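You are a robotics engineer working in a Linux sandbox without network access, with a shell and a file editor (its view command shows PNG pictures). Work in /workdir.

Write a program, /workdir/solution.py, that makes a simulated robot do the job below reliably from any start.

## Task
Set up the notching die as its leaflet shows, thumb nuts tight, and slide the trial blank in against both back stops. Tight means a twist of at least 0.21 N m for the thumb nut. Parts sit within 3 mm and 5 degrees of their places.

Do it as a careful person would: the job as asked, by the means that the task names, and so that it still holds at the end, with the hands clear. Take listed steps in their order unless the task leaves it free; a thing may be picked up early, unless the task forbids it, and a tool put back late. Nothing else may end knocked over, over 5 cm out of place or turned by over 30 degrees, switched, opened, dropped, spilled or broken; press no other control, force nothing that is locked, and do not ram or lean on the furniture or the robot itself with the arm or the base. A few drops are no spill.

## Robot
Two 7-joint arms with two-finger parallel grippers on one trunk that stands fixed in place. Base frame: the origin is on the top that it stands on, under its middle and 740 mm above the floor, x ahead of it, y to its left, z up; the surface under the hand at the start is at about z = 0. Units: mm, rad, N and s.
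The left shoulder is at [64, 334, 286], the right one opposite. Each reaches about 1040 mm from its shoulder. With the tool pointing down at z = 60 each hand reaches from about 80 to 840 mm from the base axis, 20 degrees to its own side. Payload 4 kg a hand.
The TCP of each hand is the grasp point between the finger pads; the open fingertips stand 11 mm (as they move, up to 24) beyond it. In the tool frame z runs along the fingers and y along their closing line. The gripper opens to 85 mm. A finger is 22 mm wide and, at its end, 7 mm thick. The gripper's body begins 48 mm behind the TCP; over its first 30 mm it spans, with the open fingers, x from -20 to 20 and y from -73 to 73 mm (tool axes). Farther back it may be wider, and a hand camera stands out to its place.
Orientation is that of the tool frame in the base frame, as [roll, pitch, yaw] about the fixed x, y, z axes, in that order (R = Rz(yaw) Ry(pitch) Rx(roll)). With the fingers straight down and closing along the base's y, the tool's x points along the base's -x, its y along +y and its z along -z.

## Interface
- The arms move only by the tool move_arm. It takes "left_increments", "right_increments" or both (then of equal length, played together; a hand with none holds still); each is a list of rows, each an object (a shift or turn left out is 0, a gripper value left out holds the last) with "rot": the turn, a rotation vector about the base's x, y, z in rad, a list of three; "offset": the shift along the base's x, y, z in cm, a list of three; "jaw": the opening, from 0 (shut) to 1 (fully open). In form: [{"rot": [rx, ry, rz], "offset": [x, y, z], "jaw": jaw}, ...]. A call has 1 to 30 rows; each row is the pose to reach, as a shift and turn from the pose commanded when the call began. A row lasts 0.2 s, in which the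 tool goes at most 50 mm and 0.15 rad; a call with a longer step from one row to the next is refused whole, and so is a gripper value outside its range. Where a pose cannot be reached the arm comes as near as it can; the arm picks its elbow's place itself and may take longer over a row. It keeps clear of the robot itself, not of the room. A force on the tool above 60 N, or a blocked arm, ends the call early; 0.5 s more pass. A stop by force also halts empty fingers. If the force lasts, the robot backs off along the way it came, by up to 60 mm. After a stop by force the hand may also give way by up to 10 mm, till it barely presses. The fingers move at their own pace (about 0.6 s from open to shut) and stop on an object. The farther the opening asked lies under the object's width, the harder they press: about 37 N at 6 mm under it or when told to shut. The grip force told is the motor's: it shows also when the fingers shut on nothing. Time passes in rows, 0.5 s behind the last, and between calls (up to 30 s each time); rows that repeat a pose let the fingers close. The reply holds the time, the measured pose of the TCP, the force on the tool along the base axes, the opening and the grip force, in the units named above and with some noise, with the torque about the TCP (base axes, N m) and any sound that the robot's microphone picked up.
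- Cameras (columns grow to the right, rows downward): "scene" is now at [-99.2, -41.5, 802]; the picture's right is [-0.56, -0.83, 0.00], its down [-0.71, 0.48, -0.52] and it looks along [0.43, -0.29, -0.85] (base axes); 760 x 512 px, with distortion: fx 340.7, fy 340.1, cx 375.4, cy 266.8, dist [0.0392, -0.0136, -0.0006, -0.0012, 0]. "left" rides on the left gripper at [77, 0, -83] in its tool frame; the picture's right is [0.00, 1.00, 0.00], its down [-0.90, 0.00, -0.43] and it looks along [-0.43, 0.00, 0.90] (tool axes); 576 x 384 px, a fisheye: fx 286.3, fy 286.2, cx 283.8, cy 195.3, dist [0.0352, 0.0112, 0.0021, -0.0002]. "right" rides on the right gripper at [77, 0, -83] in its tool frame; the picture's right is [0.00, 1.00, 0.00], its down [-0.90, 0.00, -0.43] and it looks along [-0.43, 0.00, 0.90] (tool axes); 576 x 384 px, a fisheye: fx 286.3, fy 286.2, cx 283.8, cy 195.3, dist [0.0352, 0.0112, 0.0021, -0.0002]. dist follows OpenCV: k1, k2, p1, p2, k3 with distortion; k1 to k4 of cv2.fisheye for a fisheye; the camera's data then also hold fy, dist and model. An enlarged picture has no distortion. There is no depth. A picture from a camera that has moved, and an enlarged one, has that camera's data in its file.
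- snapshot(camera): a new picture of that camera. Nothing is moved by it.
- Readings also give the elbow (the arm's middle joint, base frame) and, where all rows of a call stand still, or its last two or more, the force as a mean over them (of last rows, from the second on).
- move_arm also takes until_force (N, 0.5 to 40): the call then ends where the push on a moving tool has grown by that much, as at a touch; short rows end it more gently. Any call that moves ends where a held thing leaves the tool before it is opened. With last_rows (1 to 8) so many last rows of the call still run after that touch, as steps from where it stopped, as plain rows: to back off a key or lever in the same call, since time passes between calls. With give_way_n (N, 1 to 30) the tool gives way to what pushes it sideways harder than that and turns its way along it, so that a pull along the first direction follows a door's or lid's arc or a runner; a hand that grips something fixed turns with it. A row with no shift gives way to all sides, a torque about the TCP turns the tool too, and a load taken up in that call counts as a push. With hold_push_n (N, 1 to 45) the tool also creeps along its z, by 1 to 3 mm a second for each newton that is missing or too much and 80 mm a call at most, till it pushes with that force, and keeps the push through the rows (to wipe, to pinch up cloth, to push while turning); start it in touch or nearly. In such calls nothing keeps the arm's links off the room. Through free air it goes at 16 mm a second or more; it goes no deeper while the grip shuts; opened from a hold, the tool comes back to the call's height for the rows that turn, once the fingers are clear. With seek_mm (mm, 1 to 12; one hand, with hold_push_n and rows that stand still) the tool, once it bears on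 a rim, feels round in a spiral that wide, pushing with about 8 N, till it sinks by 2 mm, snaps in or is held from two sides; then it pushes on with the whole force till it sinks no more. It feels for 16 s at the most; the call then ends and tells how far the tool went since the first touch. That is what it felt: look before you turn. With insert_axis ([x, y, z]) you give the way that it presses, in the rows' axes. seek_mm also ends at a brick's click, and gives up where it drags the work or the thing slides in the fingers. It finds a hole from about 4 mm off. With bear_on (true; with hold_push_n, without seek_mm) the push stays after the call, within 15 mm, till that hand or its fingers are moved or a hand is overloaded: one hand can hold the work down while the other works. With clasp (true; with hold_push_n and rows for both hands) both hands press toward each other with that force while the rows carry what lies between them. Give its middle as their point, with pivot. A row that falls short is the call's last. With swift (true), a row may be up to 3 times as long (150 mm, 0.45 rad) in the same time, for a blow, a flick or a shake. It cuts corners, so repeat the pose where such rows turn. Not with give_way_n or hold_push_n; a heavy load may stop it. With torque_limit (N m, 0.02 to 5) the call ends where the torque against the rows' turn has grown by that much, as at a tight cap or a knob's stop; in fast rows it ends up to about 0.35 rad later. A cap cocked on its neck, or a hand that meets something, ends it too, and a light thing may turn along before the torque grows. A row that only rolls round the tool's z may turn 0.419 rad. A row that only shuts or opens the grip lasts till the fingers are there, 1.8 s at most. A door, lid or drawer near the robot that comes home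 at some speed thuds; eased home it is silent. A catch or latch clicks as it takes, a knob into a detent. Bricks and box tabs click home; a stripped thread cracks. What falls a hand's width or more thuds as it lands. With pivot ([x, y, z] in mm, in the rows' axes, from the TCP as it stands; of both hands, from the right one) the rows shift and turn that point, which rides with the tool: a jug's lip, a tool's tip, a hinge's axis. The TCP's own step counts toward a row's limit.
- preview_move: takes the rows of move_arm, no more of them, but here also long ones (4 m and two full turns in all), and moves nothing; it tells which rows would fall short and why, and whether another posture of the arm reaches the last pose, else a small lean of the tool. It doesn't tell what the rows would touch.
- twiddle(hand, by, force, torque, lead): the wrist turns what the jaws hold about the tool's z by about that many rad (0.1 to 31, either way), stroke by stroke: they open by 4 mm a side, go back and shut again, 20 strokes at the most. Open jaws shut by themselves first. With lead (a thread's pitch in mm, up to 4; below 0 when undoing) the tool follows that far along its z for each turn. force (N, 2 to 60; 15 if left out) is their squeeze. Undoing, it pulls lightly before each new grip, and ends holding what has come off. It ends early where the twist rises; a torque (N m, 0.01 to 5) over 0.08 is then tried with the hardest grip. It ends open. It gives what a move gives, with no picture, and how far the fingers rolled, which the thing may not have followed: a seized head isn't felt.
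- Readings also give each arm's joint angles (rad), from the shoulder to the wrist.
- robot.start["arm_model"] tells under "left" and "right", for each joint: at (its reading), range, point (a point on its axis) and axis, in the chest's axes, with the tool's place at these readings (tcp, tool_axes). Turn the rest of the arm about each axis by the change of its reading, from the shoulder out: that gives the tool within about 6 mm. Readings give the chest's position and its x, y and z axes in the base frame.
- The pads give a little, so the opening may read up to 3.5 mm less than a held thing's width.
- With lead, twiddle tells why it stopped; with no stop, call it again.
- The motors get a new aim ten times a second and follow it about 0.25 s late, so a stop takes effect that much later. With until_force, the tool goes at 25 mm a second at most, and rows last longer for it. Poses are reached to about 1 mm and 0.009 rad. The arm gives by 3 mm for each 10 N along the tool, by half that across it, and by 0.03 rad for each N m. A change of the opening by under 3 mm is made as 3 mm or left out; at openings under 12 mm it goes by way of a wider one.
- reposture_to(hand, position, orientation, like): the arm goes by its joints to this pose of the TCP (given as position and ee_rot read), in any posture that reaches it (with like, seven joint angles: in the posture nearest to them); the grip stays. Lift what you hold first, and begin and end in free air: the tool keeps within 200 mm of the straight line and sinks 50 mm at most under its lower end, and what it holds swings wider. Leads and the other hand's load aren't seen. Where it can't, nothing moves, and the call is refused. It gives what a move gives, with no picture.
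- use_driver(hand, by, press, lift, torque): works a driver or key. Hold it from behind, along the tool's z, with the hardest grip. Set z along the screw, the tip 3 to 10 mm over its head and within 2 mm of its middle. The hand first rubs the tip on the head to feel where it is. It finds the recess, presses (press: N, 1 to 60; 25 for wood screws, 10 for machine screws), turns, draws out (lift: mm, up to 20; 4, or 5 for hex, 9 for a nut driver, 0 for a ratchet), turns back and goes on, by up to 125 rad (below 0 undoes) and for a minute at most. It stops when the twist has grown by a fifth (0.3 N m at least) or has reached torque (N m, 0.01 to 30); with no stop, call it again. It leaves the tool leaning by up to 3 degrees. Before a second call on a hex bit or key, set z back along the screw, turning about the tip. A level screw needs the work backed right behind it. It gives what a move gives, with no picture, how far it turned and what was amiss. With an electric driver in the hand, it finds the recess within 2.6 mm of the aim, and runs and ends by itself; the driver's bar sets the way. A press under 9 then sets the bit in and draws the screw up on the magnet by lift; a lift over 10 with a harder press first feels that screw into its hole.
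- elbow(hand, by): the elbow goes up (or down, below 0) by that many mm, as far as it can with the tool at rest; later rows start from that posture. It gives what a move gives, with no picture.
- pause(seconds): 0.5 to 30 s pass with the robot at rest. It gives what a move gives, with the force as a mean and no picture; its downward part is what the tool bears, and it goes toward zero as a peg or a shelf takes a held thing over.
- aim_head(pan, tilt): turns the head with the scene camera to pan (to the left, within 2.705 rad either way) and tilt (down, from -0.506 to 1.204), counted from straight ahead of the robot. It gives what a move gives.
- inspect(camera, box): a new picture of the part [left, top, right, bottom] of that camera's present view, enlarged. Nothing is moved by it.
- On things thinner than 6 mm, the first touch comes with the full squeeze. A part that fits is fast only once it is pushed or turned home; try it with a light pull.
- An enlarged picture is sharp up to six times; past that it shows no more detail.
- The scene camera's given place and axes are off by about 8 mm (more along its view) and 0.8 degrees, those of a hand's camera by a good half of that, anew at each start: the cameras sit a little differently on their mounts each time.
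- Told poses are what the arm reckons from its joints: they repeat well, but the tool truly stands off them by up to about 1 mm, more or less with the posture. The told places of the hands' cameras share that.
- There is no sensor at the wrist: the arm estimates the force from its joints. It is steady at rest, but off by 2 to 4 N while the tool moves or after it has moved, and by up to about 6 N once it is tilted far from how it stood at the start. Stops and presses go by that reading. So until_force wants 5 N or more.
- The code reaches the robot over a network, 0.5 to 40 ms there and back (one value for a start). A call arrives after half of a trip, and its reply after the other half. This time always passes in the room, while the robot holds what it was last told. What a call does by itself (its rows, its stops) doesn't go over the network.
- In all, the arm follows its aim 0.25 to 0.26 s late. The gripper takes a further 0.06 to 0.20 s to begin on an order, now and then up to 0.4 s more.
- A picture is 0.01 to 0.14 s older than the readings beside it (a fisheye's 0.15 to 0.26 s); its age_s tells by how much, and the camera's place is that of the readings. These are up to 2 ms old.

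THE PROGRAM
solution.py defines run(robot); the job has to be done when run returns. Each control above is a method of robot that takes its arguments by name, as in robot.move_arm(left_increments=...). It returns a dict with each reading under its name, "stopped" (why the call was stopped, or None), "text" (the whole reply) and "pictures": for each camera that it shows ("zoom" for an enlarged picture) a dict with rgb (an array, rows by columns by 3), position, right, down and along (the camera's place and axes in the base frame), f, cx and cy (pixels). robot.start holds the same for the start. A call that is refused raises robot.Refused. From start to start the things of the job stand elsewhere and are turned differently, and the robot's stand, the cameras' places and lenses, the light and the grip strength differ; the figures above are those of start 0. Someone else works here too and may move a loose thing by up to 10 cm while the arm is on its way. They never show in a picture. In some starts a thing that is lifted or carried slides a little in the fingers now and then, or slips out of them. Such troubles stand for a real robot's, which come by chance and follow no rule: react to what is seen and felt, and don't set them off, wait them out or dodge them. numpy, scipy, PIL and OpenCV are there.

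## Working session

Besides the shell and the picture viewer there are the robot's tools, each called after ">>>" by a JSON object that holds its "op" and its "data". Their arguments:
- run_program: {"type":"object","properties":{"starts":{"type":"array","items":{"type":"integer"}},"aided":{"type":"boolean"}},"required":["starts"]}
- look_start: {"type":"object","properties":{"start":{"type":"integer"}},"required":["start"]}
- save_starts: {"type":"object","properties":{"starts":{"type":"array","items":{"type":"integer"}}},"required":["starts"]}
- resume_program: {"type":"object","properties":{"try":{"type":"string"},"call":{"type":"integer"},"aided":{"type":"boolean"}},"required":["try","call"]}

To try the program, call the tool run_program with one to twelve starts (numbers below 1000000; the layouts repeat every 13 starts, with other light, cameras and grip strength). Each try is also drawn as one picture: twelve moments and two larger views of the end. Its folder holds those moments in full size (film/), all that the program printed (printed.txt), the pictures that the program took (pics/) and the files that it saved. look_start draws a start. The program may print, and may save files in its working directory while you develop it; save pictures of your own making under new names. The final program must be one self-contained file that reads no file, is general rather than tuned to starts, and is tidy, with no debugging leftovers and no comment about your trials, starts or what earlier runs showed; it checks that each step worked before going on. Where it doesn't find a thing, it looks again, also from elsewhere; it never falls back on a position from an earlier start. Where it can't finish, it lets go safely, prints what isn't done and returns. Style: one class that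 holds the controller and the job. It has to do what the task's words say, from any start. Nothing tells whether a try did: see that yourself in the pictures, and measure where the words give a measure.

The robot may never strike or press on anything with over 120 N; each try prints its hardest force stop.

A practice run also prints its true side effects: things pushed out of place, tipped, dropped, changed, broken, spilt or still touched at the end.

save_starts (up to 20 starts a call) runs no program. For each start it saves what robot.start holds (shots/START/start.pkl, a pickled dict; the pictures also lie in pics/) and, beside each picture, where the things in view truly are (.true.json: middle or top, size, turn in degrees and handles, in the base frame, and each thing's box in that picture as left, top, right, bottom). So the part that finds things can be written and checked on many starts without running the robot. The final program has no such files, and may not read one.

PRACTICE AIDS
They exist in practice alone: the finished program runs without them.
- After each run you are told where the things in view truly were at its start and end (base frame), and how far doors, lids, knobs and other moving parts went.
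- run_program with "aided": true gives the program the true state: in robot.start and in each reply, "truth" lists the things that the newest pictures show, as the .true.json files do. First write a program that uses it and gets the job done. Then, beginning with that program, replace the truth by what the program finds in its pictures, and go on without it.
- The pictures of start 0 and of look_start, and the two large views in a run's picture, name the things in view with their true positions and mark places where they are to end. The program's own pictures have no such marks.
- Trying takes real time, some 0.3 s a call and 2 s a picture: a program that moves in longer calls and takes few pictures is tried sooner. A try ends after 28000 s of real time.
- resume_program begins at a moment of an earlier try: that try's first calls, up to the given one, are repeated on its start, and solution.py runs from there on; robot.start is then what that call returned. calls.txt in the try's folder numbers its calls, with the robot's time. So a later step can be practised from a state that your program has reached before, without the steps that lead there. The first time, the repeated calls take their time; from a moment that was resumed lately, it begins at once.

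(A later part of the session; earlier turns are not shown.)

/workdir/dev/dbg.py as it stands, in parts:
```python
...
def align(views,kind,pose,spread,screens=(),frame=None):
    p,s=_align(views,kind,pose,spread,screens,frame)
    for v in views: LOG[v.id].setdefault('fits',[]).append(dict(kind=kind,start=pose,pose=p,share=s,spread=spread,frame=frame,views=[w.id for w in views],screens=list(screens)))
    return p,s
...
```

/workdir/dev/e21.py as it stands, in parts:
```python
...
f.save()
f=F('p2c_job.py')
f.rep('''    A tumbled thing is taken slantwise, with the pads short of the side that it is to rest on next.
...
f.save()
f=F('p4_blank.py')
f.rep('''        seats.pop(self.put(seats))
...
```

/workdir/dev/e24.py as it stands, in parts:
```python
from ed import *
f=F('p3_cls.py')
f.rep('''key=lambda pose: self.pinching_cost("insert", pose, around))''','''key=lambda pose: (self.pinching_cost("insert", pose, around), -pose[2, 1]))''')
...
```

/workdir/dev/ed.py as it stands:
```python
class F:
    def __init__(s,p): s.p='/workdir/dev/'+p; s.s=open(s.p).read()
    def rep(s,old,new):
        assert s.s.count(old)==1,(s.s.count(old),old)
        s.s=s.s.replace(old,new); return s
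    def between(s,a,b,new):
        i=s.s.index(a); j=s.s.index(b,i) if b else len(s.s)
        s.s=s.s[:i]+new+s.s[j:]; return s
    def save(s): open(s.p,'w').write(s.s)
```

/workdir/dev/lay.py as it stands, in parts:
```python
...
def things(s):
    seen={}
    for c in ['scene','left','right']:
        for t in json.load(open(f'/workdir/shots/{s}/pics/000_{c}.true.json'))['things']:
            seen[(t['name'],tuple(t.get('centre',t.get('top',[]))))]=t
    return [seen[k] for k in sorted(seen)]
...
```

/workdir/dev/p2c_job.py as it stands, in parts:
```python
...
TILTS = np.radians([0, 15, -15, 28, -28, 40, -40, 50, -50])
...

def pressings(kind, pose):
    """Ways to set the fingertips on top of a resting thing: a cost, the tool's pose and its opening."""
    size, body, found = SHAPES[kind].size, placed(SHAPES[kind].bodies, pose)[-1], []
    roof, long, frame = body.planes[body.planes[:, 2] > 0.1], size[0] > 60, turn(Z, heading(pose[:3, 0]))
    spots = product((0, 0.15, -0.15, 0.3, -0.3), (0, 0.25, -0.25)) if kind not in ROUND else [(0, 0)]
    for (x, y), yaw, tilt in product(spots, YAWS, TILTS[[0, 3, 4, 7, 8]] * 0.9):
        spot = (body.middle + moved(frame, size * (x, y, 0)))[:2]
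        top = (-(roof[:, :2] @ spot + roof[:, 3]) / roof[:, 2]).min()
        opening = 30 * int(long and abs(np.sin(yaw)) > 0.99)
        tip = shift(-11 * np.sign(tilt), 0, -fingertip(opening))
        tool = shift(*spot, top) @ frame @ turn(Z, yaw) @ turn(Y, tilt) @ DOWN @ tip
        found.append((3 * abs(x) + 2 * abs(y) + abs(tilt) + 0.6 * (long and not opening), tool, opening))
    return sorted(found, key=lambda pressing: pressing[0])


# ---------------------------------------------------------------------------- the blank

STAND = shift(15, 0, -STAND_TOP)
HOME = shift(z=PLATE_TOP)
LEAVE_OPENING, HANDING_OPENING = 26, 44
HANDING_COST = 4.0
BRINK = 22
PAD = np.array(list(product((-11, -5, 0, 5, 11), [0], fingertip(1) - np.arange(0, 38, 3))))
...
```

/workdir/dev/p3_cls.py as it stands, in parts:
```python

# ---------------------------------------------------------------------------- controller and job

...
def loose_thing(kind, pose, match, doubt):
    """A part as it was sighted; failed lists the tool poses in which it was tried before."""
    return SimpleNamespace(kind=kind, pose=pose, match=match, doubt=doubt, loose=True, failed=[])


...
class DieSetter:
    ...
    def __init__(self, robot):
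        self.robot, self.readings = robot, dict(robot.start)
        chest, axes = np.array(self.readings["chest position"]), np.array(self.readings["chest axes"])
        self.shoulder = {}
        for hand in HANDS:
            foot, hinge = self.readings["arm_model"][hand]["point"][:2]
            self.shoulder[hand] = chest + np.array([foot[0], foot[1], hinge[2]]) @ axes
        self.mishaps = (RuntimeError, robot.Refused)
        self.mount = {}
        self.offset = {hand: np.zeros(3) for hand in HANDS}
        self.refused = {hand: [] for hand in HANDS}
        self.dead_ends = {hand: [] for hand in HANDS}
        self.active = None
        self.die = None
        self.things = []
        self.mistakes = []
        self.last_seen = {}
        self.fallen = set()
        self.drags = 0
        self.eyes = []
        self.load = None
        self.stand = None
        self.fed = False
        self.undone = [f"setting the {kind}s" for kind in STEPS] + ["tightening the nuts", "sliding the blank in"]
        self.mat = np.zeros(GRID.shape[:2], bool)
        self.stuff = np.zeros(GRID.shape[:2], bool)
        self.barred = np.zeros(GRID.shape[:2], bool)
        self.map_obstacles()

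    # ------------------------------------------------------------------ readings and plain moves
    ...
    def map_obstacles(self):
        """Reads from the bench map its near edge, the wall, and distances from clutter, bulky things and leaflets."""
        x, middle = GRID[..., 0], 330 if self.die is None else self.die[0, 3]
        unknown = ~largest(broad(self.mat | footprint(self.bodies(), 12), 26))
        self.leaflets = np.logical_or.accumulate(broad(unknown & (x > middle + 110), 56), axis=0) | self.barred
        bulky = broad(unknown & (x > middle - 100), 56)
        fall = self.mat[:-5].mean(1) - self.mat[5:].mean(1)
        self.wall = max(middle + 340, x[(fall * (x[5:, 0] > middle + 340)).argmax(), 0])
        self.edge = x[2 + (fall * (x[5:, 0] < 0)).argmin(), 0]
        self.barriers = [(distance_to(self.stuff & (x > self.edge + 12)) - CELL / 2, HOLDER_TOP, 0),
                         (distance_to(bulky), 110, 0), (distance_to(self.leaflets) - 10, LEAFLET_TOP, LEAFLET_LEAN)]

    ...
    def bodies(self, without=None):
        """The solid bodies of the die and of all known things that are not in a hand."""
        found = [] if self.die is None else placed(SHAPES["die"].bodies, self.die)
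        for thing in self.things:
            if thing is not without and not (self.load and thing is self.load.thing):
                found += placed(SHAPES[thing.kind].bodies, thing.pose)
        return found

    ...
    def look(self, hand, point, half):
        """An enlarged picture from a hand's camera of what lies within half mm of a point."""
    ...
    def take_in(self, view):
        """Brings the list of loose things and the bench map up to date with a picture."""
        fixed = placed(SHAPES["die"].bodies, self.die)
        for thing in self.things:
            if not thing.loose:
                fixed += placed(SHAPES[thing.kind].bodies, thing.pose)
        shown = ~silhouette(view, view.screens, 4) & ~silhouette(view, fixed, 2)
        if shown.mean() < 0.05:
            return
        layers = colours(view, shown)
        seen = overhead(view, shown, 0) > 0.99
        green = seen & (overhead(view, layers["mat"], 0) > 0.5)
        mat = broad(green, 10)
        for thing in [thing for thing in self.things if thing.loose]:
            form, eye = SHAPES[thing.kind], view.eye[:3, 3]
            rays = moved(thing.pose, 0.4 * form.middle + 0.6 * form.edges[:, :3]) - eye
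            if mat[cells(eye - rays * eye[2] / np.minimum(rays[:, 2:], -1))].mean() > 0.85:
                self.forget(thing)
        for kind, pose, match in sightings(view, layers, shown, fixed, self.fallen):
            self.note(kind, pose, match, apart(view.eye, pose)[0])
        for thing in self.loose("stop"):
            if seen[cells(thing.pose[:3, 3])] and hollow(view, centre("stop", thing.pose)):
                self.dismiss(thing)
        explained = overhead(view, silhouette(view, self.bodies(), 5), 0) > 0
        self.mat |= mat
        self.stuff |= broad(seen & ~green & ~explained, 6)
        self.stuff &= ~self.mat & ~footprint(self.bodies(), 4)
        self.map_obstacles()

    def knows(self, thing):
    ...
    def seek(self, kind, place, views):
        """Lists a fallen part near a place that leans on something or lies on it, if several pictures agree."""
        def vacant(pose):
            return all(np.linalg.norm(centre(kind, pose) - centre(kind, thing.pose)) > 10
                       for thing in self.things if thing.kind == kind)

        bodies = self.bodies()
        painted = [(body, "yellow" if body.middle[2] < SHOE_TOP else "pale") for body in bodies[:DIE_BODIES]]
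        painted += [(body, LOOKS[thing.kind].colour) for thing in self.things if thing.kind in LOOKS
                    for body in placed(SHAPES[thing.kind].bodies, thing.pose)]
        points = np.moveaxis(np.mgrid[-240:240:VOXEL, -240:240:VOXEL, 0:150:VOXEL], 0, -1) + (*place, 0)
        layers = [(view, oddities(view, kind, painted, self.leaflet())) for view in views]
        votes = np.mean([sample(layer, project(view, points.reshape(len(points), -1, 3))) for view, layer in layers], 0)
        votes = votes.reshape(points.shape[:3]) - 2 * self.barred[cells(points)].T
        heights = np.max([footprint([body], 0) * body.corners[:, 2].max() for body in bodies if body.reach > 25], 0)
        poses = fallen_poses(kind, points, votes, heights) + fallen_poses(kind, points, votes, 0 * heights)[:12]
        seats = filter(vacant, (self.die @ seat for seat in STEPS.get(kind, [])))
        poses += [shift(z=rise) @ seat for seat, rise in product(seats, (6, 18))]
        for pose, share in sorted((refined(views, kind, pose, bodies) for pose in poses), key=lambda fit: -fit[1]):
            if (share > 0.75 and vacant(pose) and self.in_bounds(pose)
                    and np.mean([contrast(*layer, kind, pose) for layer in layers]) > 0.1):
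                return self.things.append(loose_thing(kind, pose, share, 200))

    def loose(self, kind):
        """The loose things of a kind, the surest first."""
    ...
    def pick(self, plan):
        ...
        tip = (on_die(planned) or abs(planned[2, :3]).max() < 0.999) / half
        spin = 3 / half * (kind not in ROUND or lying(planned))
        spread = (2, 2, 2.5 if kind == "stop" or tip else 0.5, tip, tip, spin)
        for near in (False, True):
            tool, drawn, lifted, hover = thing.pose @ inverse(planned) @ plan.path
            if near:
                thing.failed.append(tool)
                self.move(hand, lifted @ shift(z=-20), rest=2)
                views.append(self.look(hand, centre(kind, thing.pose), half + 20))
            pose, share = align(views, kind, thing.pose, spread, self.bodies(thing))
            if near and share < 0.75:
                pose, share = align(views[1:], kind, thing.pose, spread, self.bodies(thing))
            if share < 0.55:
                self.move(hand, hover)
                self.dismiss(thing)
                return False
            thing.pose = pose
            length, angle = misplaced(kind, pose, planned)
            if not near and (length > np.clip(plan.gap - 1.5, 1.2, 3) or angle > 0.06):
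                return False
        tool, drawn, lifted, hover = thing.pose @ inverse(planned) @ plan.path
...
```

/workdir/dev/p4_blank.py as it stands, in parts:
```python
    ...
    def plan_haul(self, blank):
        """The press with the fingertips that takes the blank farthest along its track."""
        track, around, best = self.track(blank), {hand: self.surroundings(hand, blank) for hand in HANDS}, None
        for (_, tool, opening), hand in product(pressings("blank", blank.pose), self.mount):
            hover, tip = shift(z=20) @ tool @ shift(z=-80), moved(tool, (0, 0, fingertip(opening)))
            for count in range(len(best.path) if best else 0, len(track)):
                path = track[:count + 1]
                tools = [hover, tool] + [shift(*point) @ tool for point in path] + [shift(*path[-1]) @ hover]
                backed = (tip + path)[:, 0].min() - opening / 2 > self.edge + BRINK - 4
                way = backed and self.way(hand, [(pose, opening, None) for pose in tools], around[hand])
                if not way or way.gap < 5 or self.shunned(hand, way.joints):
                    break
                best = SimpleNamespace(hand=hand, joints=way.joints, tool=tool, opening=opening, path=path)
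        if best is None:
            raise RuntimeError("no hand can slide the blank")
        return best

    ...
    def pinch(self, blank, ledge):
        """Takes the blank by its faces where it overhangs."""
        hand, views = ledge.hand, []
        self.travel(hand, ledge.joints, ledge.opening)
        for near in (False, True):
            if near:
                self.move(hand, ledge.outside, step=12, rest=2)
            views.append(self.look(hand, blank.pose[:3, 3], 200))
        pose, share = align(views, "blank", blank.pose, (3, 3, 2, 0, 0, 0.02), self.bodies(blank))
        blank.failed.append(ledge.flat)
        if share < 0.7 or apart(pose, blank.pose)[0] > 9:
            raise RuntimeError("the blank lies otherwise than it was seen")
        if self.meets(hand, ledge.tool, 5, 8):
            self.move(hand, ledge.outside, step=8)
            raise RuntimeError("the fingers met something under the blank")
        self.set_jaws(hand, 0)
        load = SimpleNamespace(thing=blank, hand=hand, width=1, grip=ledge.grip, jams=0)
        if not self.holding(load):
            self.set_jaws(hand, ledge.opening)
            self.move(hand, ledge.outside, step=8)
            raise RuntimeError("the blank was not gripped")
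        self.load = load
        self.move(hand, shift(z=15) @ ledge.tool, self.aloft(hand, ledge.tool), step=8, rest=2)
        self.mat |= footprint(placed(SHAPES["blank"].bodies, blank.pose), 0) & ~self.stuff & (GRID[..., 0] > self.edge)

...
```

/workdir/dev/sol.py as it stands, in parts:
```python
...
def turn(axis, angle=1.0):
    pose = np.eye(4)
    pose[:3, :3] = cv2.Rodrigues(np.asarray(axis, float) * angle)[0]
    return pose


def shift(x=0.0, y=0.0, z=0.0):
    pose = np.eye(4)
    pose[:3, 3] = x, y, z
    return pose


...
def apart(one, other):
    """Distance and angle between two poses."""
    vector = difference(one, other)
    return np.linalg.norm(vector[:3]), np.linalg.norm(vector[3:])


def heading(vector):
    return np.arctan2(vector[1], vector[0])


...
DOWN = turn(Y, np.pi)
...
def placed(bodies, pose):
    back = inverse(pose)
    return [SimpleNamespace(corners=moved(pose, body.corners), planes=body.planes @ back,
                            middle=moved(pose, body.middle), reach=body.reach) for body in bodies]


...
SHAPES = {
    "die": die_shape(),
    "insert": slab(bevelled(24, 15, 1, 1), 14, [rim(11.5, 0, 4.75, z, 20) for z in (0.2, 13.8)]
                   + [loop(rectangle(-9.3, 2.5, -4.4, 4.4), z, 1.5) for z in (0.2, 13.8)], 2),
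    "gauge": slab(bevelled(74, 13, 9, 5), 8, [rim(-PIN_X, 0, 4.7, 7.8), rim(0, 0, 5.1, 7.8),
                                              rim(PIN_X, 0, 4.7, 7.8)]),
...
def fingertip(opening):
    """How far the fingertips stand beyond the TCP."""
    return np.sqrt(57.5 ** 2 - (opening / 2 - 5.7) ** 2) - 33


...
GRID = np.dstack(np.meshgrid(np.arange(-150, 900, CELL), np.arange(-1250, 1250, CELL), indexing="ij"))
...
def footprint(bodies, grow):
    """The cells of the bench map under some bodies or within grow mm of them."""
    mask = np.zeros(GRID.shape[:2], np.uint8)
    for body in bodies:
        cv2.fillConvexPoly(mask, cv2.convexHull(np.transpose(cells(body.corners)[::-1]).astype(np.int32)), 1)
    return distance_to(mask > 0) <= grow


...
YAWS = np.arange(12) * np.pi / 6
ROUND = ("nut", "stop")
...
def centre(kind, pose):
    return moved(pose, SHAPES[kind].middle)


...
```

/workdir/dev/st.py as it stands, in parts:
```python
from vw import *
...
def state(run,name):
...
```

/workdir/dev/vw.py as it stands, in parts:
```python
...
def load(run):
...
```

```bash
cd /workdir/dev; cat > e25.py <<'E'
from ed import *
f=F('p3_cls.py')
f.rep('''                views.append(self.look(hand, centre(kind, thing.pose), half + 20))
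            pose, share = align(views, kind, thing.pose, spread, self.bodies(thing))
            if near and share < 0.75:
                pose, share = align(views[1:], kind, thing.pose, spread, self.bodies(thing))
''','''                views.append(self.look(hand, centre(kind, thing.pose), max(half + 20, 55)))
            pose, share = align(views, kind, thing.pose, spread, self.bodies(thing))
            if near and share < 0.75:
                newest = align(views[1:], kind, thing.pose, spread, self.bodies(thing))
                pose, share = newest if newest[1] > share - 0.1 or share < 0.65 else (pose, share)
''')
f.rep('''                return self.things.append(loose_thing(kind, pose, share, 200))
''','''                self.things.append(loose_thing(kind, pose, share, 200))
                return self.map_obstacles()
''')
f.rep('''        self.stuff &= ~self.mat & ~footprint(self.bodies(), 4)
        self.map_obstacles()
''','''        self.map_obstacles()
''')
f.rep('''        x, middle = GRID[..., 0], 330 if self.die is None else self.die[0, 3]
''','''        x, middle = GRID[..., 0], 330 if self.die is None else self.die[0, 3]
        self.stuff &= ~self.mat & ~footprint(self.bodies(), 4)
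''')
f.save()
f=F('p2c_job.py')
f.between('def pressings(','# ------','''def pressings(kind, pose):
    """Ways to set the fingertips on top of a resting thing: a cost, the tool's pose and its opening.

    A thing that leans is best pressed where it is lowest, which spares what it leans on.
    """
    size, body, found = SHAPES[kind].size, placed(SHAPES[kind].bodies, pose)[-1], []
    roof, long, frame = body.planes[body.planes[:, 2] > 0.1], size[0] > 60, turn(Z, heading(pose[:3, 0]))
    leaning = long and abs(pose[2, 2]) < 0.998
    shares = list(product((0, 0.15, -0.15, 0.3, -0.3, *(0.42, -0.42) * leaning), (0, 0.25, -0.25)))
    shares = np.array([(0, 0)] if kind in ROUND else shares)
    spots = body.middle[:2] + shares * size[:2] @ frame[:2, :2].T
    tops = (-(spots @ roof[:, :2].T + roof[:, 3]) / roof[:, 2]).min(1)
    costs = abs(shares) @ (3, 2) + leaning * (tops - tops.min())
    for (cost, spot, top), yaw, tilt in product(zip(costs, spots, tops), YAWS, TILTS[[0, 3, 4, 7, 8]] * 0.9):
        opening = 30 * int(long and abs(np.sin(yaw)) > 0.99)
        tip = shift(-11 * np.sign(tilt), 0, -fingertip(opening))
        tool = shift(*spot, top) @ frame @ turn(Z, yaw) @ turn(Y, tilt) @ DOWN @ tip
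        found.append((cost + abs(tilt) + 0.6 * (long and not opening), tool, opening))
    return sorted(found, key=lambda pressing: pressing[0])


''')
f.rep("leaning = long and abs(pose[2, 2]) < 0.998","leaning = int(long and abs(pose[2, 2]) < 0.998)")
f.save()
f=F('p4_blank.py')
f.rep('''        for (_, tool, opening), hand in product(pressings("blank", blank.pose), self.mount):
''','''        for (cost, tool, opening), hand in product(pressings("blank", blank.pose), self.mount):
            if best and cost > 4:
                break
''')
f.rep('''apart(pose, blank.pose)[0] > 9:''','''apart(pose, blank.pose)[0] > (9 if hand in self.mount else 16):''')
f.save()
E
python3 e25.py; python3 build.py dbg.py; cat > t83.py <<'E'
from st import *
from collections import defaultdict
D=defaultdict(list)
for r in sorted(glob.glob('/workdir/runs/028_*')):
    L=pickle.load(open(r+'/views.pkl','rb'))
    for i,e in enumerate(L):
        for f in e.get('fits',[]):
            s=tuple(np.round(f['spread'],3)[:3].tolist())
            if s in ((3,3,0),(5,5,5),(2.5,2.5,2.5)) or f['views'][-1]!=i: continue
            D[f['kind'],s,len(f['views'])].append(f['share'])
for k in sorted(D): print(k,len(D[k]),np.round(np.percentile(D[k],(0,5,25,50)),2))
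E
python3 t83.py
```

```text
2515 lines
('blank', (3.0, 3.0, 0.7), 2) 18 [0.66 0.95 1.   1.  ]
('blank', (3.0, 3.0, 2.0), 2) 16 [0.78 0.79 0.96 0.99]
('blank', (6.0, 0.5, 0.4), 1) 120 [0.   0.01 0.08 0.2 ]
('blank', (8.0, 3.0, 8.0), 1) 231 [0.1  0.16 0.25 1.  ]
('blank', (12.0, 12.0, 2.8), 2) 18 [0.98 1.   1.   1.  ]
('die', (1.0, 1.0, 1.0), 1) 477 [0.6  0.86 0.96 0.99]
('die', (4.0, 4.0, 4.0), 1) 33 [0.   0.78 0.97 0.98]
('die', (5.0, 5.0, 3.0), 1) 56 [0.95 0.97 0.98 0.99]
('fingers', (5, 5, 9), 1) 48 [0.77 0.89 0.94 0.98]
('gauge', (1.0, 1.0, 1.5), 1) 20 [0.98 0.98 0.99 1.  ]
('gauge', (1.5, 0.5, 1.5), 1) 49 [0.88 0.94 0.96 0.97]
('gauge', (2.0, 2.0, 0.5), 1) 24 [0.02 0.98 1.   1.  ]
('gauge', (2.0, 2.0, 0.5), 2) 23 [0.51 0.95 0.98 0.99]
('gauge', (3.0, 3.0, 1.0), 2) 1 [0.99 0.99 0.99 0.99]
('gauge', (6.0, 1.2, 6.0), 1) 49 [0.89 0.92 0.96 0.97]
('insert', (1.0, 1.0, 1.5), 1) 40 [0.93 0.95 0.98 1.  ]
('insert', (1.5, 0.5, 1.5), 1) 112 [0.75 0.81 0.86 0.92]
('insert', (2.0, 2.0, 0.5), 1) 54 [0.02 0.92 0.96 0.99]
('insert', (2.0, 2.0, 0.5), 2) 45 [0.51 0.85 0.9  0.93]
('insert', (3.0, 3.0, 1.0), 2) 4 [0.77 0.8  0.89 0.95]
('insert', (6.0, 1.2, 6.0), 1) 112 [0.75 0.77 0.86 0.92]
('nut', (0.4, 0.4, 3.0), 1) 20 [0.87 0.88 0.9  0.94]
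('nut', (1.0, 1.0, 0.5), 1) 20 [0.9  0.9  0.93 0.94]
('nut', (1.0, 1.0, 1.5), 1) 20 [0.93 0.94 0.96 0.97]
('nut', (1.5, 0.5, 1.5), 1) 47 [0.89 0.9  0.93 0.95]
('nut', (2.0, 2.0, 0.5), 1) 52 [0.4  0.43 0.56 0.93]
('nut', (2.0, 2.0, 0.5), 2) 31 [0.67 0.69 0.72 0.74]
('nut', (2.0, 2.0, 2.5), 1) 2 [0.93 0.93 0.93 0.93]
('nut', (2.0, 2.0, 2.5), 2) 1 [0.75 0.75 0.75 0.75]
('nut', (3.0, 3.0, 1.0), 2) 2 [0.88 0.88 0.9  0.93]
('nut', (6.0, 1.2, 6.0), 1) 47 [0.88 0.89 0.93 0.95]
('stop', (1.0, 1.0, 1.5), 1) 40 [0.96 0.96 0.98 1.  ]
('stop', (1.5, 0.5, 1.5), 1) 53 [0.7  0.73 0.79 0.84]
('stop', (2.0, 2.0, 2.5), 1) 40 [0.53 0.85 0.96 0.98]
('stop', (2.0, 2.0, 2.5), 2) 22 [0.74 0.76 0.82 0.85]
('stop', (6.0, 1.2, 6.0), 1) 53 [0.73 0.74 0.8  0.84]
('stripper', (1.0, 1.0, 1.5), 1) 20 [0.88 0.9  0.94 0.96]
('stripper', (1.5, 0.5, 1.5), 1) 56 [0.75 0.89 0.92 0.94]
('stripper', (2.0, 2.0, 0.5), 1) 23 [0.98 0.99 1.   1.  ]
('stripper', (2.0, 2.0, 0.5), 2) 21 [0.94 0.97 0.98 0.99]
('stripper', (2.0, 2.0, 2.5), 1) 1 [1. 1. 1. 1.]
('stripper', (2.0, 2.0, 2.5), 2) 1 [0.98 0.98 0.98 0.98]
('stripper', (3.0, 3.0, 1.0), 2) 2 [1. 1. 1. 1.]
('stripper', (6.0, 1.2, 6.0), 1) 56 [0.85 0.9  0.93 0.95]
```

```bash
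cd /workdir; ls; ls dev | head -100; wc -l solution.py dev/p*.py
```

```text
dev
pics
runs
shots
solution.py
start0
a.txt
b.txt
bak19
bak22
bak23
bak24
bak26
bak27
base.py
build.py
c1009.pkl
col.py
dbg.py
e1.py
e10.py
e11.py
e12.py
e13.py
e14.py
e15.py
e16.py
e17.py
e18.py
e19.py
e2.py
e20.py
e21.py
e22.py
e23.py
e24.py
e25.py
e3.py
e4.py
e5.py
e6.py
e7.py
e8.py
e9.py
ed.py
inj.sh
kin.py
l1.png
l2.png
l3.png
lay.py
m.png
m2.png
m3.png
mont.py
o0.png
o1.png
o10.png
o11.png
o12.png
o13.png
o14.png
o15.png
o16.png
o17.png
o2.png
o3.png
o4.png
o5.png
o6.png
o7.png
o8.png
o9.png
old_p4_blank.txt
p1_geo.py
p2_vis.py
p2b_det.py
p2c_job.py
p3_cls.py
p4_blank.py
par.pkl
proto.py
rs.sh
seeks.pkl
sh.py
sheet.py
sheet0.png
sheet12.png
sheet4.png
sheet8.png
sol.py
st.py
steps.sh
t1.py
t10.py
t11.py
t12.py
t13.py
t14.py
t15.py
t16.py
t17.py
t18.py
t19.py
t2.py
t20.py
  2515 solution.py
   372 dev/p1_geo.py
   188 dev/p2_vis.py
   249 dev/p2b_det.py
   236 dev/p2c_job.py
   975 dev/p3_cls.py
   426 dev/p4_blank.py
    74 dev/proto.py
  5035 total
```

```bash
cd /workdir; cat dev/build.py; cat dev/p1_geo.py
```

```text
"""python3 dev/build.py [extra.py ...]  -> solution.py (final parts + extras)"""
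import sys,glob
parts=sorted(glob.glob('/workdir/dev/p[0-9]*.py'))
src=''.join(open(p).read() for p in parts)
open('/workdir/dev/sol.py','w').write(src)
for e in sys.argv[1:]: src+='\n\n'+open('/workdir/dev/'+e).read()
open('/workdir/solution.py','w').write(src)
print(len(src.splitlines()),'lines')
"""Sets up the notching die as its leaflet shows and slides the trial blank in.

Lengths are in mm, angles in rad, poses are 4 x 4 matrices in the base frame. The die's own
frame lies on the bench midway between the two studs, with x towards the back stops.
"""
import re
from contextlib import suppress
from functools import lru_cache
from itertools import product
from types import SimpleNamespace

import cv2
import numpy as np
from scipy import ndimage
from scipy.optimize import least_squares
from scipy.sparse import coo_matrix
from scipy.sparse.csgraph import dijkstra
from scipy.spatial import ConvexHull
from scipy.spatial.transform import Rotation

# ---------------------------------------------------------------------------- rigid motions

X, Y, Z = np.eye(3)


def turn(axis, angle=1.0):
    pose = np.eye(4)
    pose[:3, :3] = cv2.Rodrigues(np.asarray(axis, float) * angle)[0]
    return pose


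def shift(x=0.0, y=0.0, z=0.0):
    pose = np.eye(4)
    pose[:3, 3] = x, y, z
    return pose


def inverse(pose):
    return np.linalg.inv(pose)


def moved(pose, points):
    return np.asarray(points) @ pose[:3, :3].T + pose[:3, 3]


def nudge(vector):
    """The pose for a shift and a rotation vector, given as six numbers."""
    return shift(*vector[:3]) @ turn(vector[3:])


def difference(start, end):
    """Shift and rotation vector, in base axes, that lead from one pose to another."""
    spin = Rotation.from_matrix(end[:3, :3] @ start[:3, :3].T).as_rotvec()
    return np.r_[end[:3, 3] - start[:3, 3], spin]


def advanced(pose, vector):
    """The pose after a shift and a turn about its own origin, both in base axes."""
    result = turn(vector[3:]) @ pose
    result[:3, 3] = pose[:3, 3] + vector[:3]
    return result


def apart(one, other):
    """Distance and angle between two poses."""
    vector = difference(one, other)
    return np.linalg.norm(vector[:3]), np.linalg.norm(vector[3:])


def heading(vector):
    return np.arctan2(vector[1], vector[0])


def wrap(angle):
    return (angle + np.pi) % (2 * np.pi) - np.pi


DOWN = turn(Y, np.pi)

# ---------------------------------------------------------------------------- shapes


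def solid(corners):
    """A convex body: its corners and its bounding planes, whose normals point outwards."""
    corners = np.asarray(corners, float)
    planes = np.unique(ConvexHull(corners).equations.round(6), axis=0)
    middle = corners.mean(0)
    return SimpleNamespace(corners=corners, planes=planes, middle=middle,
                           reach=np.linalg.norm(corners - middle, axis=1).max())


def placed(bodies, pose):
    back = inverse(pose)
    return [SimpleNamespace(corners=moved(pose, body.corners), planes=body.planes @ back,
                            middle=moved(pose, body.middle), reach=body.reach) for body in bodies]


def rod(start, end, radius):
    across = np.linalg.svd([np.subtract(end, start)])[2][1:]
    return solid([point + spoke for point in (start, end) for spoke in circle(0, 0, radius, 10) @ across])


def prism(outline, low, high):
    return solid([(x, y, z) for x, y in outline for z in (low, high)])


def rectangle(x0, x1, y0, y1):
    return [(x0, y0), (x1, y0), (x1, y1), (x0, y1)]


def circle(x, y, radius, count=16):
    angles = np.arange(count) * 2 * np.pi / count
    return np.c_[x + radius * np.cos(angles), y + radius * np.sin(angles)]


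def bevelled(x, y, dx, dy):
    """A rectangle of half sizes x and y with its corners cut by dx and dy."""
    half = [(x - dx, -y), (x, dy - y), (x, y - dy), (x - dx, y)]
    return half + [(-a, -b) for a, b in half]


def line(start, end, step):
    """Points along an edge, each followed by the edge's direction."""
    start, end = np.asarray(start, float), np.asarray(end, float)
    length = np.linalg.norm(end - start)
    count = max(1, round(length / step))
    points = start + np.outer((np.arange(count) + 0.5) / count, end - start)
    return np.c_[points, np.tile((end - start) / length, (count, 1))]


def loop(outline, z, step=3.0):
    ring = [(x, y, z) for x, y in outline]
    return np.vstack([line(a, b, step) for a, b in zip(ring, ring[1:] + ring[:1])])


def rim(x, y, radius, z, count=16):
    spokes = circle(0, 0, 1, count)
    return np.c_[circle(x, y, radius, count), np.full(count, z),
                 -spokes[:, 1], spokes[:, 0], np.zeros(count)]


def shape(bodies, edges, barrels=()):
    """Bodies, sharp edges and upright cylinders (x, y, radius, low, high) of a thing."""
    corners = np.vstack([body.corners for body in bodies])
    return SimpleNamespace(bodies=bodies, edges=np.vstack(edges), barrels=barrels,
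                           middle=(corners.min(0) + corners.max(0)) / 2,
                           size=corners.max(0) - corners.min(0))


def slab(outline, height, holes, step=3.0):
    """A flat part with its origin in the middle of its underside."""
    edges = [loop(outline, height - 0.4, step), loop(outline, 0.3, 2 * step)]
    return shape([prism(outline, 0, height)], edges + holes)


SHOE_TOP, PLATE_TOP, PIN_TOP, STUD_TOP = 50.0, 64.0, 84.0, 98.0
PIN_X, PIN_Y, STOP_X, STOP_Y = 57.0, 106.5, 67.0, 40.0
SHANK = 12.5


def die_shape():
    bodies = [prism(rectangle(-40, 90, -45, 45), 30, SHOE_TOP - 1),
              prism(rectangle(-33.5, 84.5, -70, 70), SHOE_TOP, PLATE_TOP),
              prism(rectangle(-41, -33, -70, 70), SHOE_TOP, PLATE_TOP - 3)]
    edges = [loop(rectangle(-33.5, 84.5, -70, 70), PLATE_TOP - 0.2, 5),
             loop([(-85, 45), (-85, 143), (90, 143), (90, -143), (-85, -143), (-85, -45),
                   (-40, -45), (-40, 45)], SHOE_TOP - 2, 6)]
    barrels = []
    for side in (1, -1):
        bodies.append(prism(rectangle(-85, 90, 45 * side, 143 * side), 30, SHOE_TOP - 1))
        edges.append(rim(STOP_X, STOP_Y * side, 4.65, PLATE_TOP))
        for x, radius, tip, top in ((-PIN_X, 4, 2.4, PIN_TOP), (PIN_X, 4, 2.4, PIN_TOP),
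                                    (0, 3.7, 3, STUD_TOP)):
            bodies.append(solid([(*p, z) for r, z in ((radius, SHOE_TOP), (radius, top - 4), (tip, top))
                                 for p in circle(x, PIN_Y * side, r, 8)]))
            edges.append(rim(x, PIN_Y * side, tip, top, 12))
            barrels.append((x, PIN_Y * side, radius, SHOE_TOP + 4, PIN_TOP - 5))
    return shape(bodies, edges, barrels)


SHAPES = {
    "die": die_shape(),
    "insert": slab(bevelled(24, 15, 1, 1), 14, [rim(11.5, 0, 4.75, z, 20) for z in (0.2, 13.8)]
                   + [loop(rectangle(-9.3, 2.5, -4.4, 4.4), z, 1.5) for z in (0.2, 13.8)], 2),
    "gauge": slab(bevelled(74, 13, 9, 5), 8, [rim(-PIN_X, 0, 4.7, 7.8), rim(0, 0, 5.1, 7.8),
                                              rim(PIN_X, 0, 4.7, 7.8)]),
    "stripper": slab(bevelled(68, 23, 3, 3), 10, [rim(-PIN_X, 10, 4.6, 9.8, 24), rim(0, 10, 4.8, 9.8, 24),
                                                  rim(PIN_X, 10, 4.6, 9.8, 24)]),
    "nut": shape([prism(circle(0, 0, 9.7), 0, 5), prism(circle(0, 0, 13.6, 24), 5, 15)],
                 [rim(0, 0, 13.6, 15, 48), rim(0, 0, 13.6, 5, 48), rim(0, 0, 9.4, 0.2, 32),
                  rim(0, 0, 4.35, 15, 24), rim(0, 0, 4.35, 0, 24)],
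                 [(0, 0, 13.9, 6, 14), (0, 0, 9.7, 1, 4)]),
    "stop": shape([prism(circle(0, 0, 4), 0, SHANK), prism(circle(0, 0, 7), SHANK, 29)],
                  [rim(0, 0, 6.6, 28.2, 32), rim(0, 0, 6.6, SHANK + 0.3, 24), rim(0, 0, 3.6, 0.3, 16)],
                  [(0, 0, 4, 1.5, SHANK - 0.5), (0, 0, 7, SHANK + 1.5, 27.5)]),
    "blank": shape([prism(rectangle(-60, 60, -92.5, 92.5), 0, 1)],
                   [loop(rectangle(-60, 60, -92.5, 92.5), 0.7, 4)]),
    "stand": shape([prism(rectangle(-40, 40, -70, 70), 0, 40)],
                   [loop(rectangle(-40, 40, -70, 70), 40, 4)]),
}

# ---------------------------------------------------------------------------- the robot

HANDS = ("left", "right")
UPPER_ARM, FOREARM, WRIST = 420.8, 314.4, 309.5
SIGNS = {"left": np.array([-1, 1, 1, 1, 1, 1, 1]), "right": np.array([1, 1, -1, 1, -1, 1, -1])}
LIMITS = np.array([3.054, 2.199, 3.054, 2.53, 3.054, 2.042, 3.054])
SWEEP = np.array([30, 30, 20, 25, 12, 15, 6])
CAMERA = shift(77, 0, -83) @ turn(Y, -0.4447) @ turn(Z, np.pi / 2)
OPEN = 85.0
TRUNK = [((0, 0, 0), (0, 0, 20), 58), ((35, 0, 125), (-60, 0, 110), 40),
         ((0, 0, 60), (-125, 0, 760), 30), ((-150, 0, 800), (-150, 0, 860), 110)]


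def forward(shoulder, joints):
    """Elbow, wrist and tool pose of an arm."""
    q = joints
    upper = shift(*shoulder) @ turn(Z, q[0]) @ turn(Y, q[1]) @ turn(Z, q[2]) @ shift(z=UPPER_ARM)
    fore = upper @ turn(Y, q[3]) @ shift(z=FOREARM)
    tool = fore @ turn(Z, q[4]) @ turn(Y, q[5]) @ turn(Z, q[6] + np.pi) @ shift(z=WRIST)
    return upper[:3, 3], fore[:3, 3], tool


def links(shoulder, joints):
    """Column, upper arm, forearm and wrist of an arm, each as its two ends and its radius."""
    elbow, wrist, tool = forward(shoulder, joints)
    return [(shoulder * (1, 1, 0), shoulder, 48), (shoulder, elbow, 50), (elbow, wrist, 44),
            (wrist, moved(tool, (0, 0, -140)), 44)]


def ball_joint(pose):
    """The two sets of angles about z, y and z that make up a rotation."""
    lean = np.arccos(np.clip(pose[2, 2], -1, 1))
    if lean < 1e-4:
        return [np.array([heading(pose[:3, 0]), 0, 0])]
    first, last = heading(pose[:3, 2]), np.arctan2(pose[2, 1], -pose[2, 0])
    return [np.array([first, lean, last]), wrap(np.array([first + np.pi, -lean, last + np.pi]))]


def postures(shoulder, tool, swivels=np.linspace(-0.9, 0.9, 7)):
    """Sets of joint angles that reach a tool pose with the elbow swung that far from the top."""
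    reach = tool[:3, 3] - WRIST * tool[:3, 2] - shoulder
    span = np.linalg.norm(reach)
    if not 200 < span < UPPER_ARM + FOREARM - 8:
        return []
    bend = np.arccos((span ** 2 - UPPER_ARM ** 2 - FOREARM ** 2) / (2 * UPPER_ARM * FOREARM))
    lead = np.arctan2(FOREARM * np.sin(bend), UPPER_ARM + FOREARM * np.cos(bend))
    aimed, flange = turn(Z, heading(reach)) @ turn(Y, np.arccos(reach[2] / span)), tool @ turn(Z, np.pi)
    found = []
    for swivel in swivels:
        upper = aimed @ turn(Z, swivel) @ turn(Y, -lead)
        wrists = ball_joint((upper @ turn(Y, bend)).T @ flange)
        found += [np.r_[arm, bend, wrist] for arm in ball_joint(upper) for wrist in wrists]
    return sorted((q for q in found if not excess(q, 0.07)), key=strain)


def excess(joints, margin):
    """How far a joint is beyond its range, or the arm is bent over backwards or turned inside out."""
    return max(0, *(abs(joints) - LIMITS + margin), -0.9 - joints[1], abs(joints[2]) - 1.7, -joints[3])


def strain(joints):
    """How awkward a posture is: rolled links, and joints near their ends."""
    return 0.5 * (abs(joints[2]) + abs(joints[4])) + 3 * np.maximum(0, abs(joints) - LIMITS + 0.3).sum()


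def between(start, end):
    """Postures on the straight way between two, about a finger's width apart."""
    return np.linspace(start, end, int(np.linalg.norm((end - start) * SWEEP)) + 3)[1:-1]


def shortest(nodes, free):
    """The shortest chain of postures from the first to the second that passes only free ones, or None."""
    lengths = np.linalg.norm((np.array(nodes)[:, None] - nodes) * (1.5, 2, 1, 1.5, 1, 1, 1), axis=2) + 0.2
    passable = set()
    while True:
        previous, chain = dijkstra(lengths, indices=1, return_predecessors=True)[1], [0]
        if previous[0] < 0:
            return None
        while chain[-1] != 1:
            chain.append(previous[chain[-1]])
        for edge in set(zip(chain, chain[1:])) - passable:
            steps = between(nodes[edge[0]], nodes[edge[1]])
            if not all(map(free, steps[np.argsort(np.arange(len(steps)) * 0.618 % 1)])):
                lengths[edge] = lengths[edge[::-1]] = 0
                break
            passable.add(edge)
        else:
            return [nodes[k] for k in chain]


def explored(start, goal, hints, free, effort):
    """A free chain of postures, found by growing a tree from each end till the two meet, or None."""
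    def grow(tree, target):
        chain = tree[np.linalg.norm((np.array([chain[-1] for chain in tree]) - target) * SWEEP, axis=1).argmin()]
        steps = [*between(chain[-1], target), target]
        count = next((k for k, joints in enumerate(steps) if not free(joints)), len(steps))
        if count:
            tree.append(chain + [steps[count - 1]])
        return tree[-1] if count else chain

    trees, random = [[[start]], [[goal]]], np.random.default_rng(0)
    for _ in range(effort):
        this, that = sorted(trees, key=lambda tree: len(tree) * random.uniform(0.3, 1))
        near = this[random.integers(len(this))][-1] if random.random() < 0.7 else random.choice(hints)
        one = grow(this, near + random.normal(0, 0.6 * random.random(), 7))
        other = grow(that, one[-1])
        if other[-1] is one[-1]:
            nodes = (one + other[-2::-1])[::1 if one[0] is start else -1]
            return shortest([start, goal] + nodes[1:-1], free) or nodes
    return None


def fingertip(opening):
    """How far the fingertips stand beyond the TCP."""
    return np.sqrt(57.5 ** 2 - (opening / 2 - 5.7) ** 2) - 33


def fingers_shape():
    """The open fingers in the tool frame, with those of their edges that the hand's camera shows clearly."""
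    tip, bodies, edges = fingertip(OPEN), [], []
    ends = np.array([((-11, 42.9, -34), (-11, 42.9, -4)), ((-7, 42.5, 0), (7, 42.5, 0)),
                     ((11, 44.1, -34), (11, 44.1, -4)), ((11, 49.3, -34), (11, 49.3, -4)),
                     ((11, 44, -2.9), (11, 48.5, -2.9)), ((11, 44.5, -36.8), (11, 48.5, -36.8))]) + tip * Z
    for side in (1, -1):
        bodies.append(prism(rectangle(-11, 11, side * OPEN / 2, side * (OPEN / 2 + 7)), tip - 37, tip))
        edges += [line(start, end, np.linalg.norm(end - start) / 10) for start, end in ends * (1, side, 1)]
    return shape(bodies, edges)


SHAPES["fingers"] = fingers_shape()


@lru_cache(maxsize=None)
def gripper(opening):
    """The gripper in the tool frame: its bodies, points on their faces, and both pads."""
    def bar(start, end, thickness, width):
        along = np.subtract(end, start)
        frame = shift(0, *start) @ turn(X, -np.arctan2(*along))
        return frame, (-width, width), (-thickness, thickness), (-4, np.linalg.norm(along) + 4), 8

    pad, tip = opening / 2, fingertip(opening)
    swing = 0.699 - np.arcsin((pad - 5.7) / 57.5)
    knuckle = np.array([30.6 + 31.7 * np.cos(swing - 0.12), -83.5 + 31.7 * np.sin(swing - 0.12)])
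    inner, outer = np.array([pad + 7.5, tip - 44]), np.array([pad + 24.5, tip - 51])
    boxes = []
    for side in (1, -1):
        mirror = np.array([side, 1])
        boxes += [(np.eye(4), (-11, 11), (side * pad, side * (pad + 7)), (tip - 38, tip), 5.5),
                  (np.eye(4), (-9, 9), (side * (pad + 7), side * (pad + 13)), (tip - 44, tip - 6), 6),
                  bar(inner * mirror, outer * mirror, 7, 13.5),
                  bar(outer * mirror, knuckle * mirror, 7, 14),
                  bar(inner * mirror, np.array([13.2, -77.5]) * mirror, 6, 19.5)]
    boxes += [(np.eye(4), (-20, 20), (-24, 24), (-70, -48), 12),
              (np.eye(4), (-22, 22), (-44, 44), (-100, -68), 15),
              (np.eye(4), (-56, -30), (-19, 19), (-124, -88), 13),
              (np.eye(4), (64, 99), (-14, 14), (-118, -80), 12),
              (np.eye(4), (38, 80), (-46, 46), (-182, -140), 15)]
    bodies, points = [], []
    for frame, *spans, step in boxes:
        ticks = [np.linspace(a, b, int(np.ceil(abs(b - a) / step)) + 1) for a, b in spans]
        grid = np.array(list(product(*ticks)))
        on_face = np.any([np.isin(grid[:, k], spans[k]) for k in range(3)], axis=0)
        points.append(moved(frame, grid[on_face]))
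        bodies.append(solid(moved(frame, list(product(*spans)))))
    return SimpleNamespace(bodies=bodies[:-2], points=np.vstack(points))


def segment_distance(points, start, end):
    start, along = np.asarray(start, float), np.subtract(end, start)
    share = np.clip((points - start) @ along / (along @ along), 0, 1)
    return np.linalg.norm(points - start - np.outer(share, along), axis=1)
```

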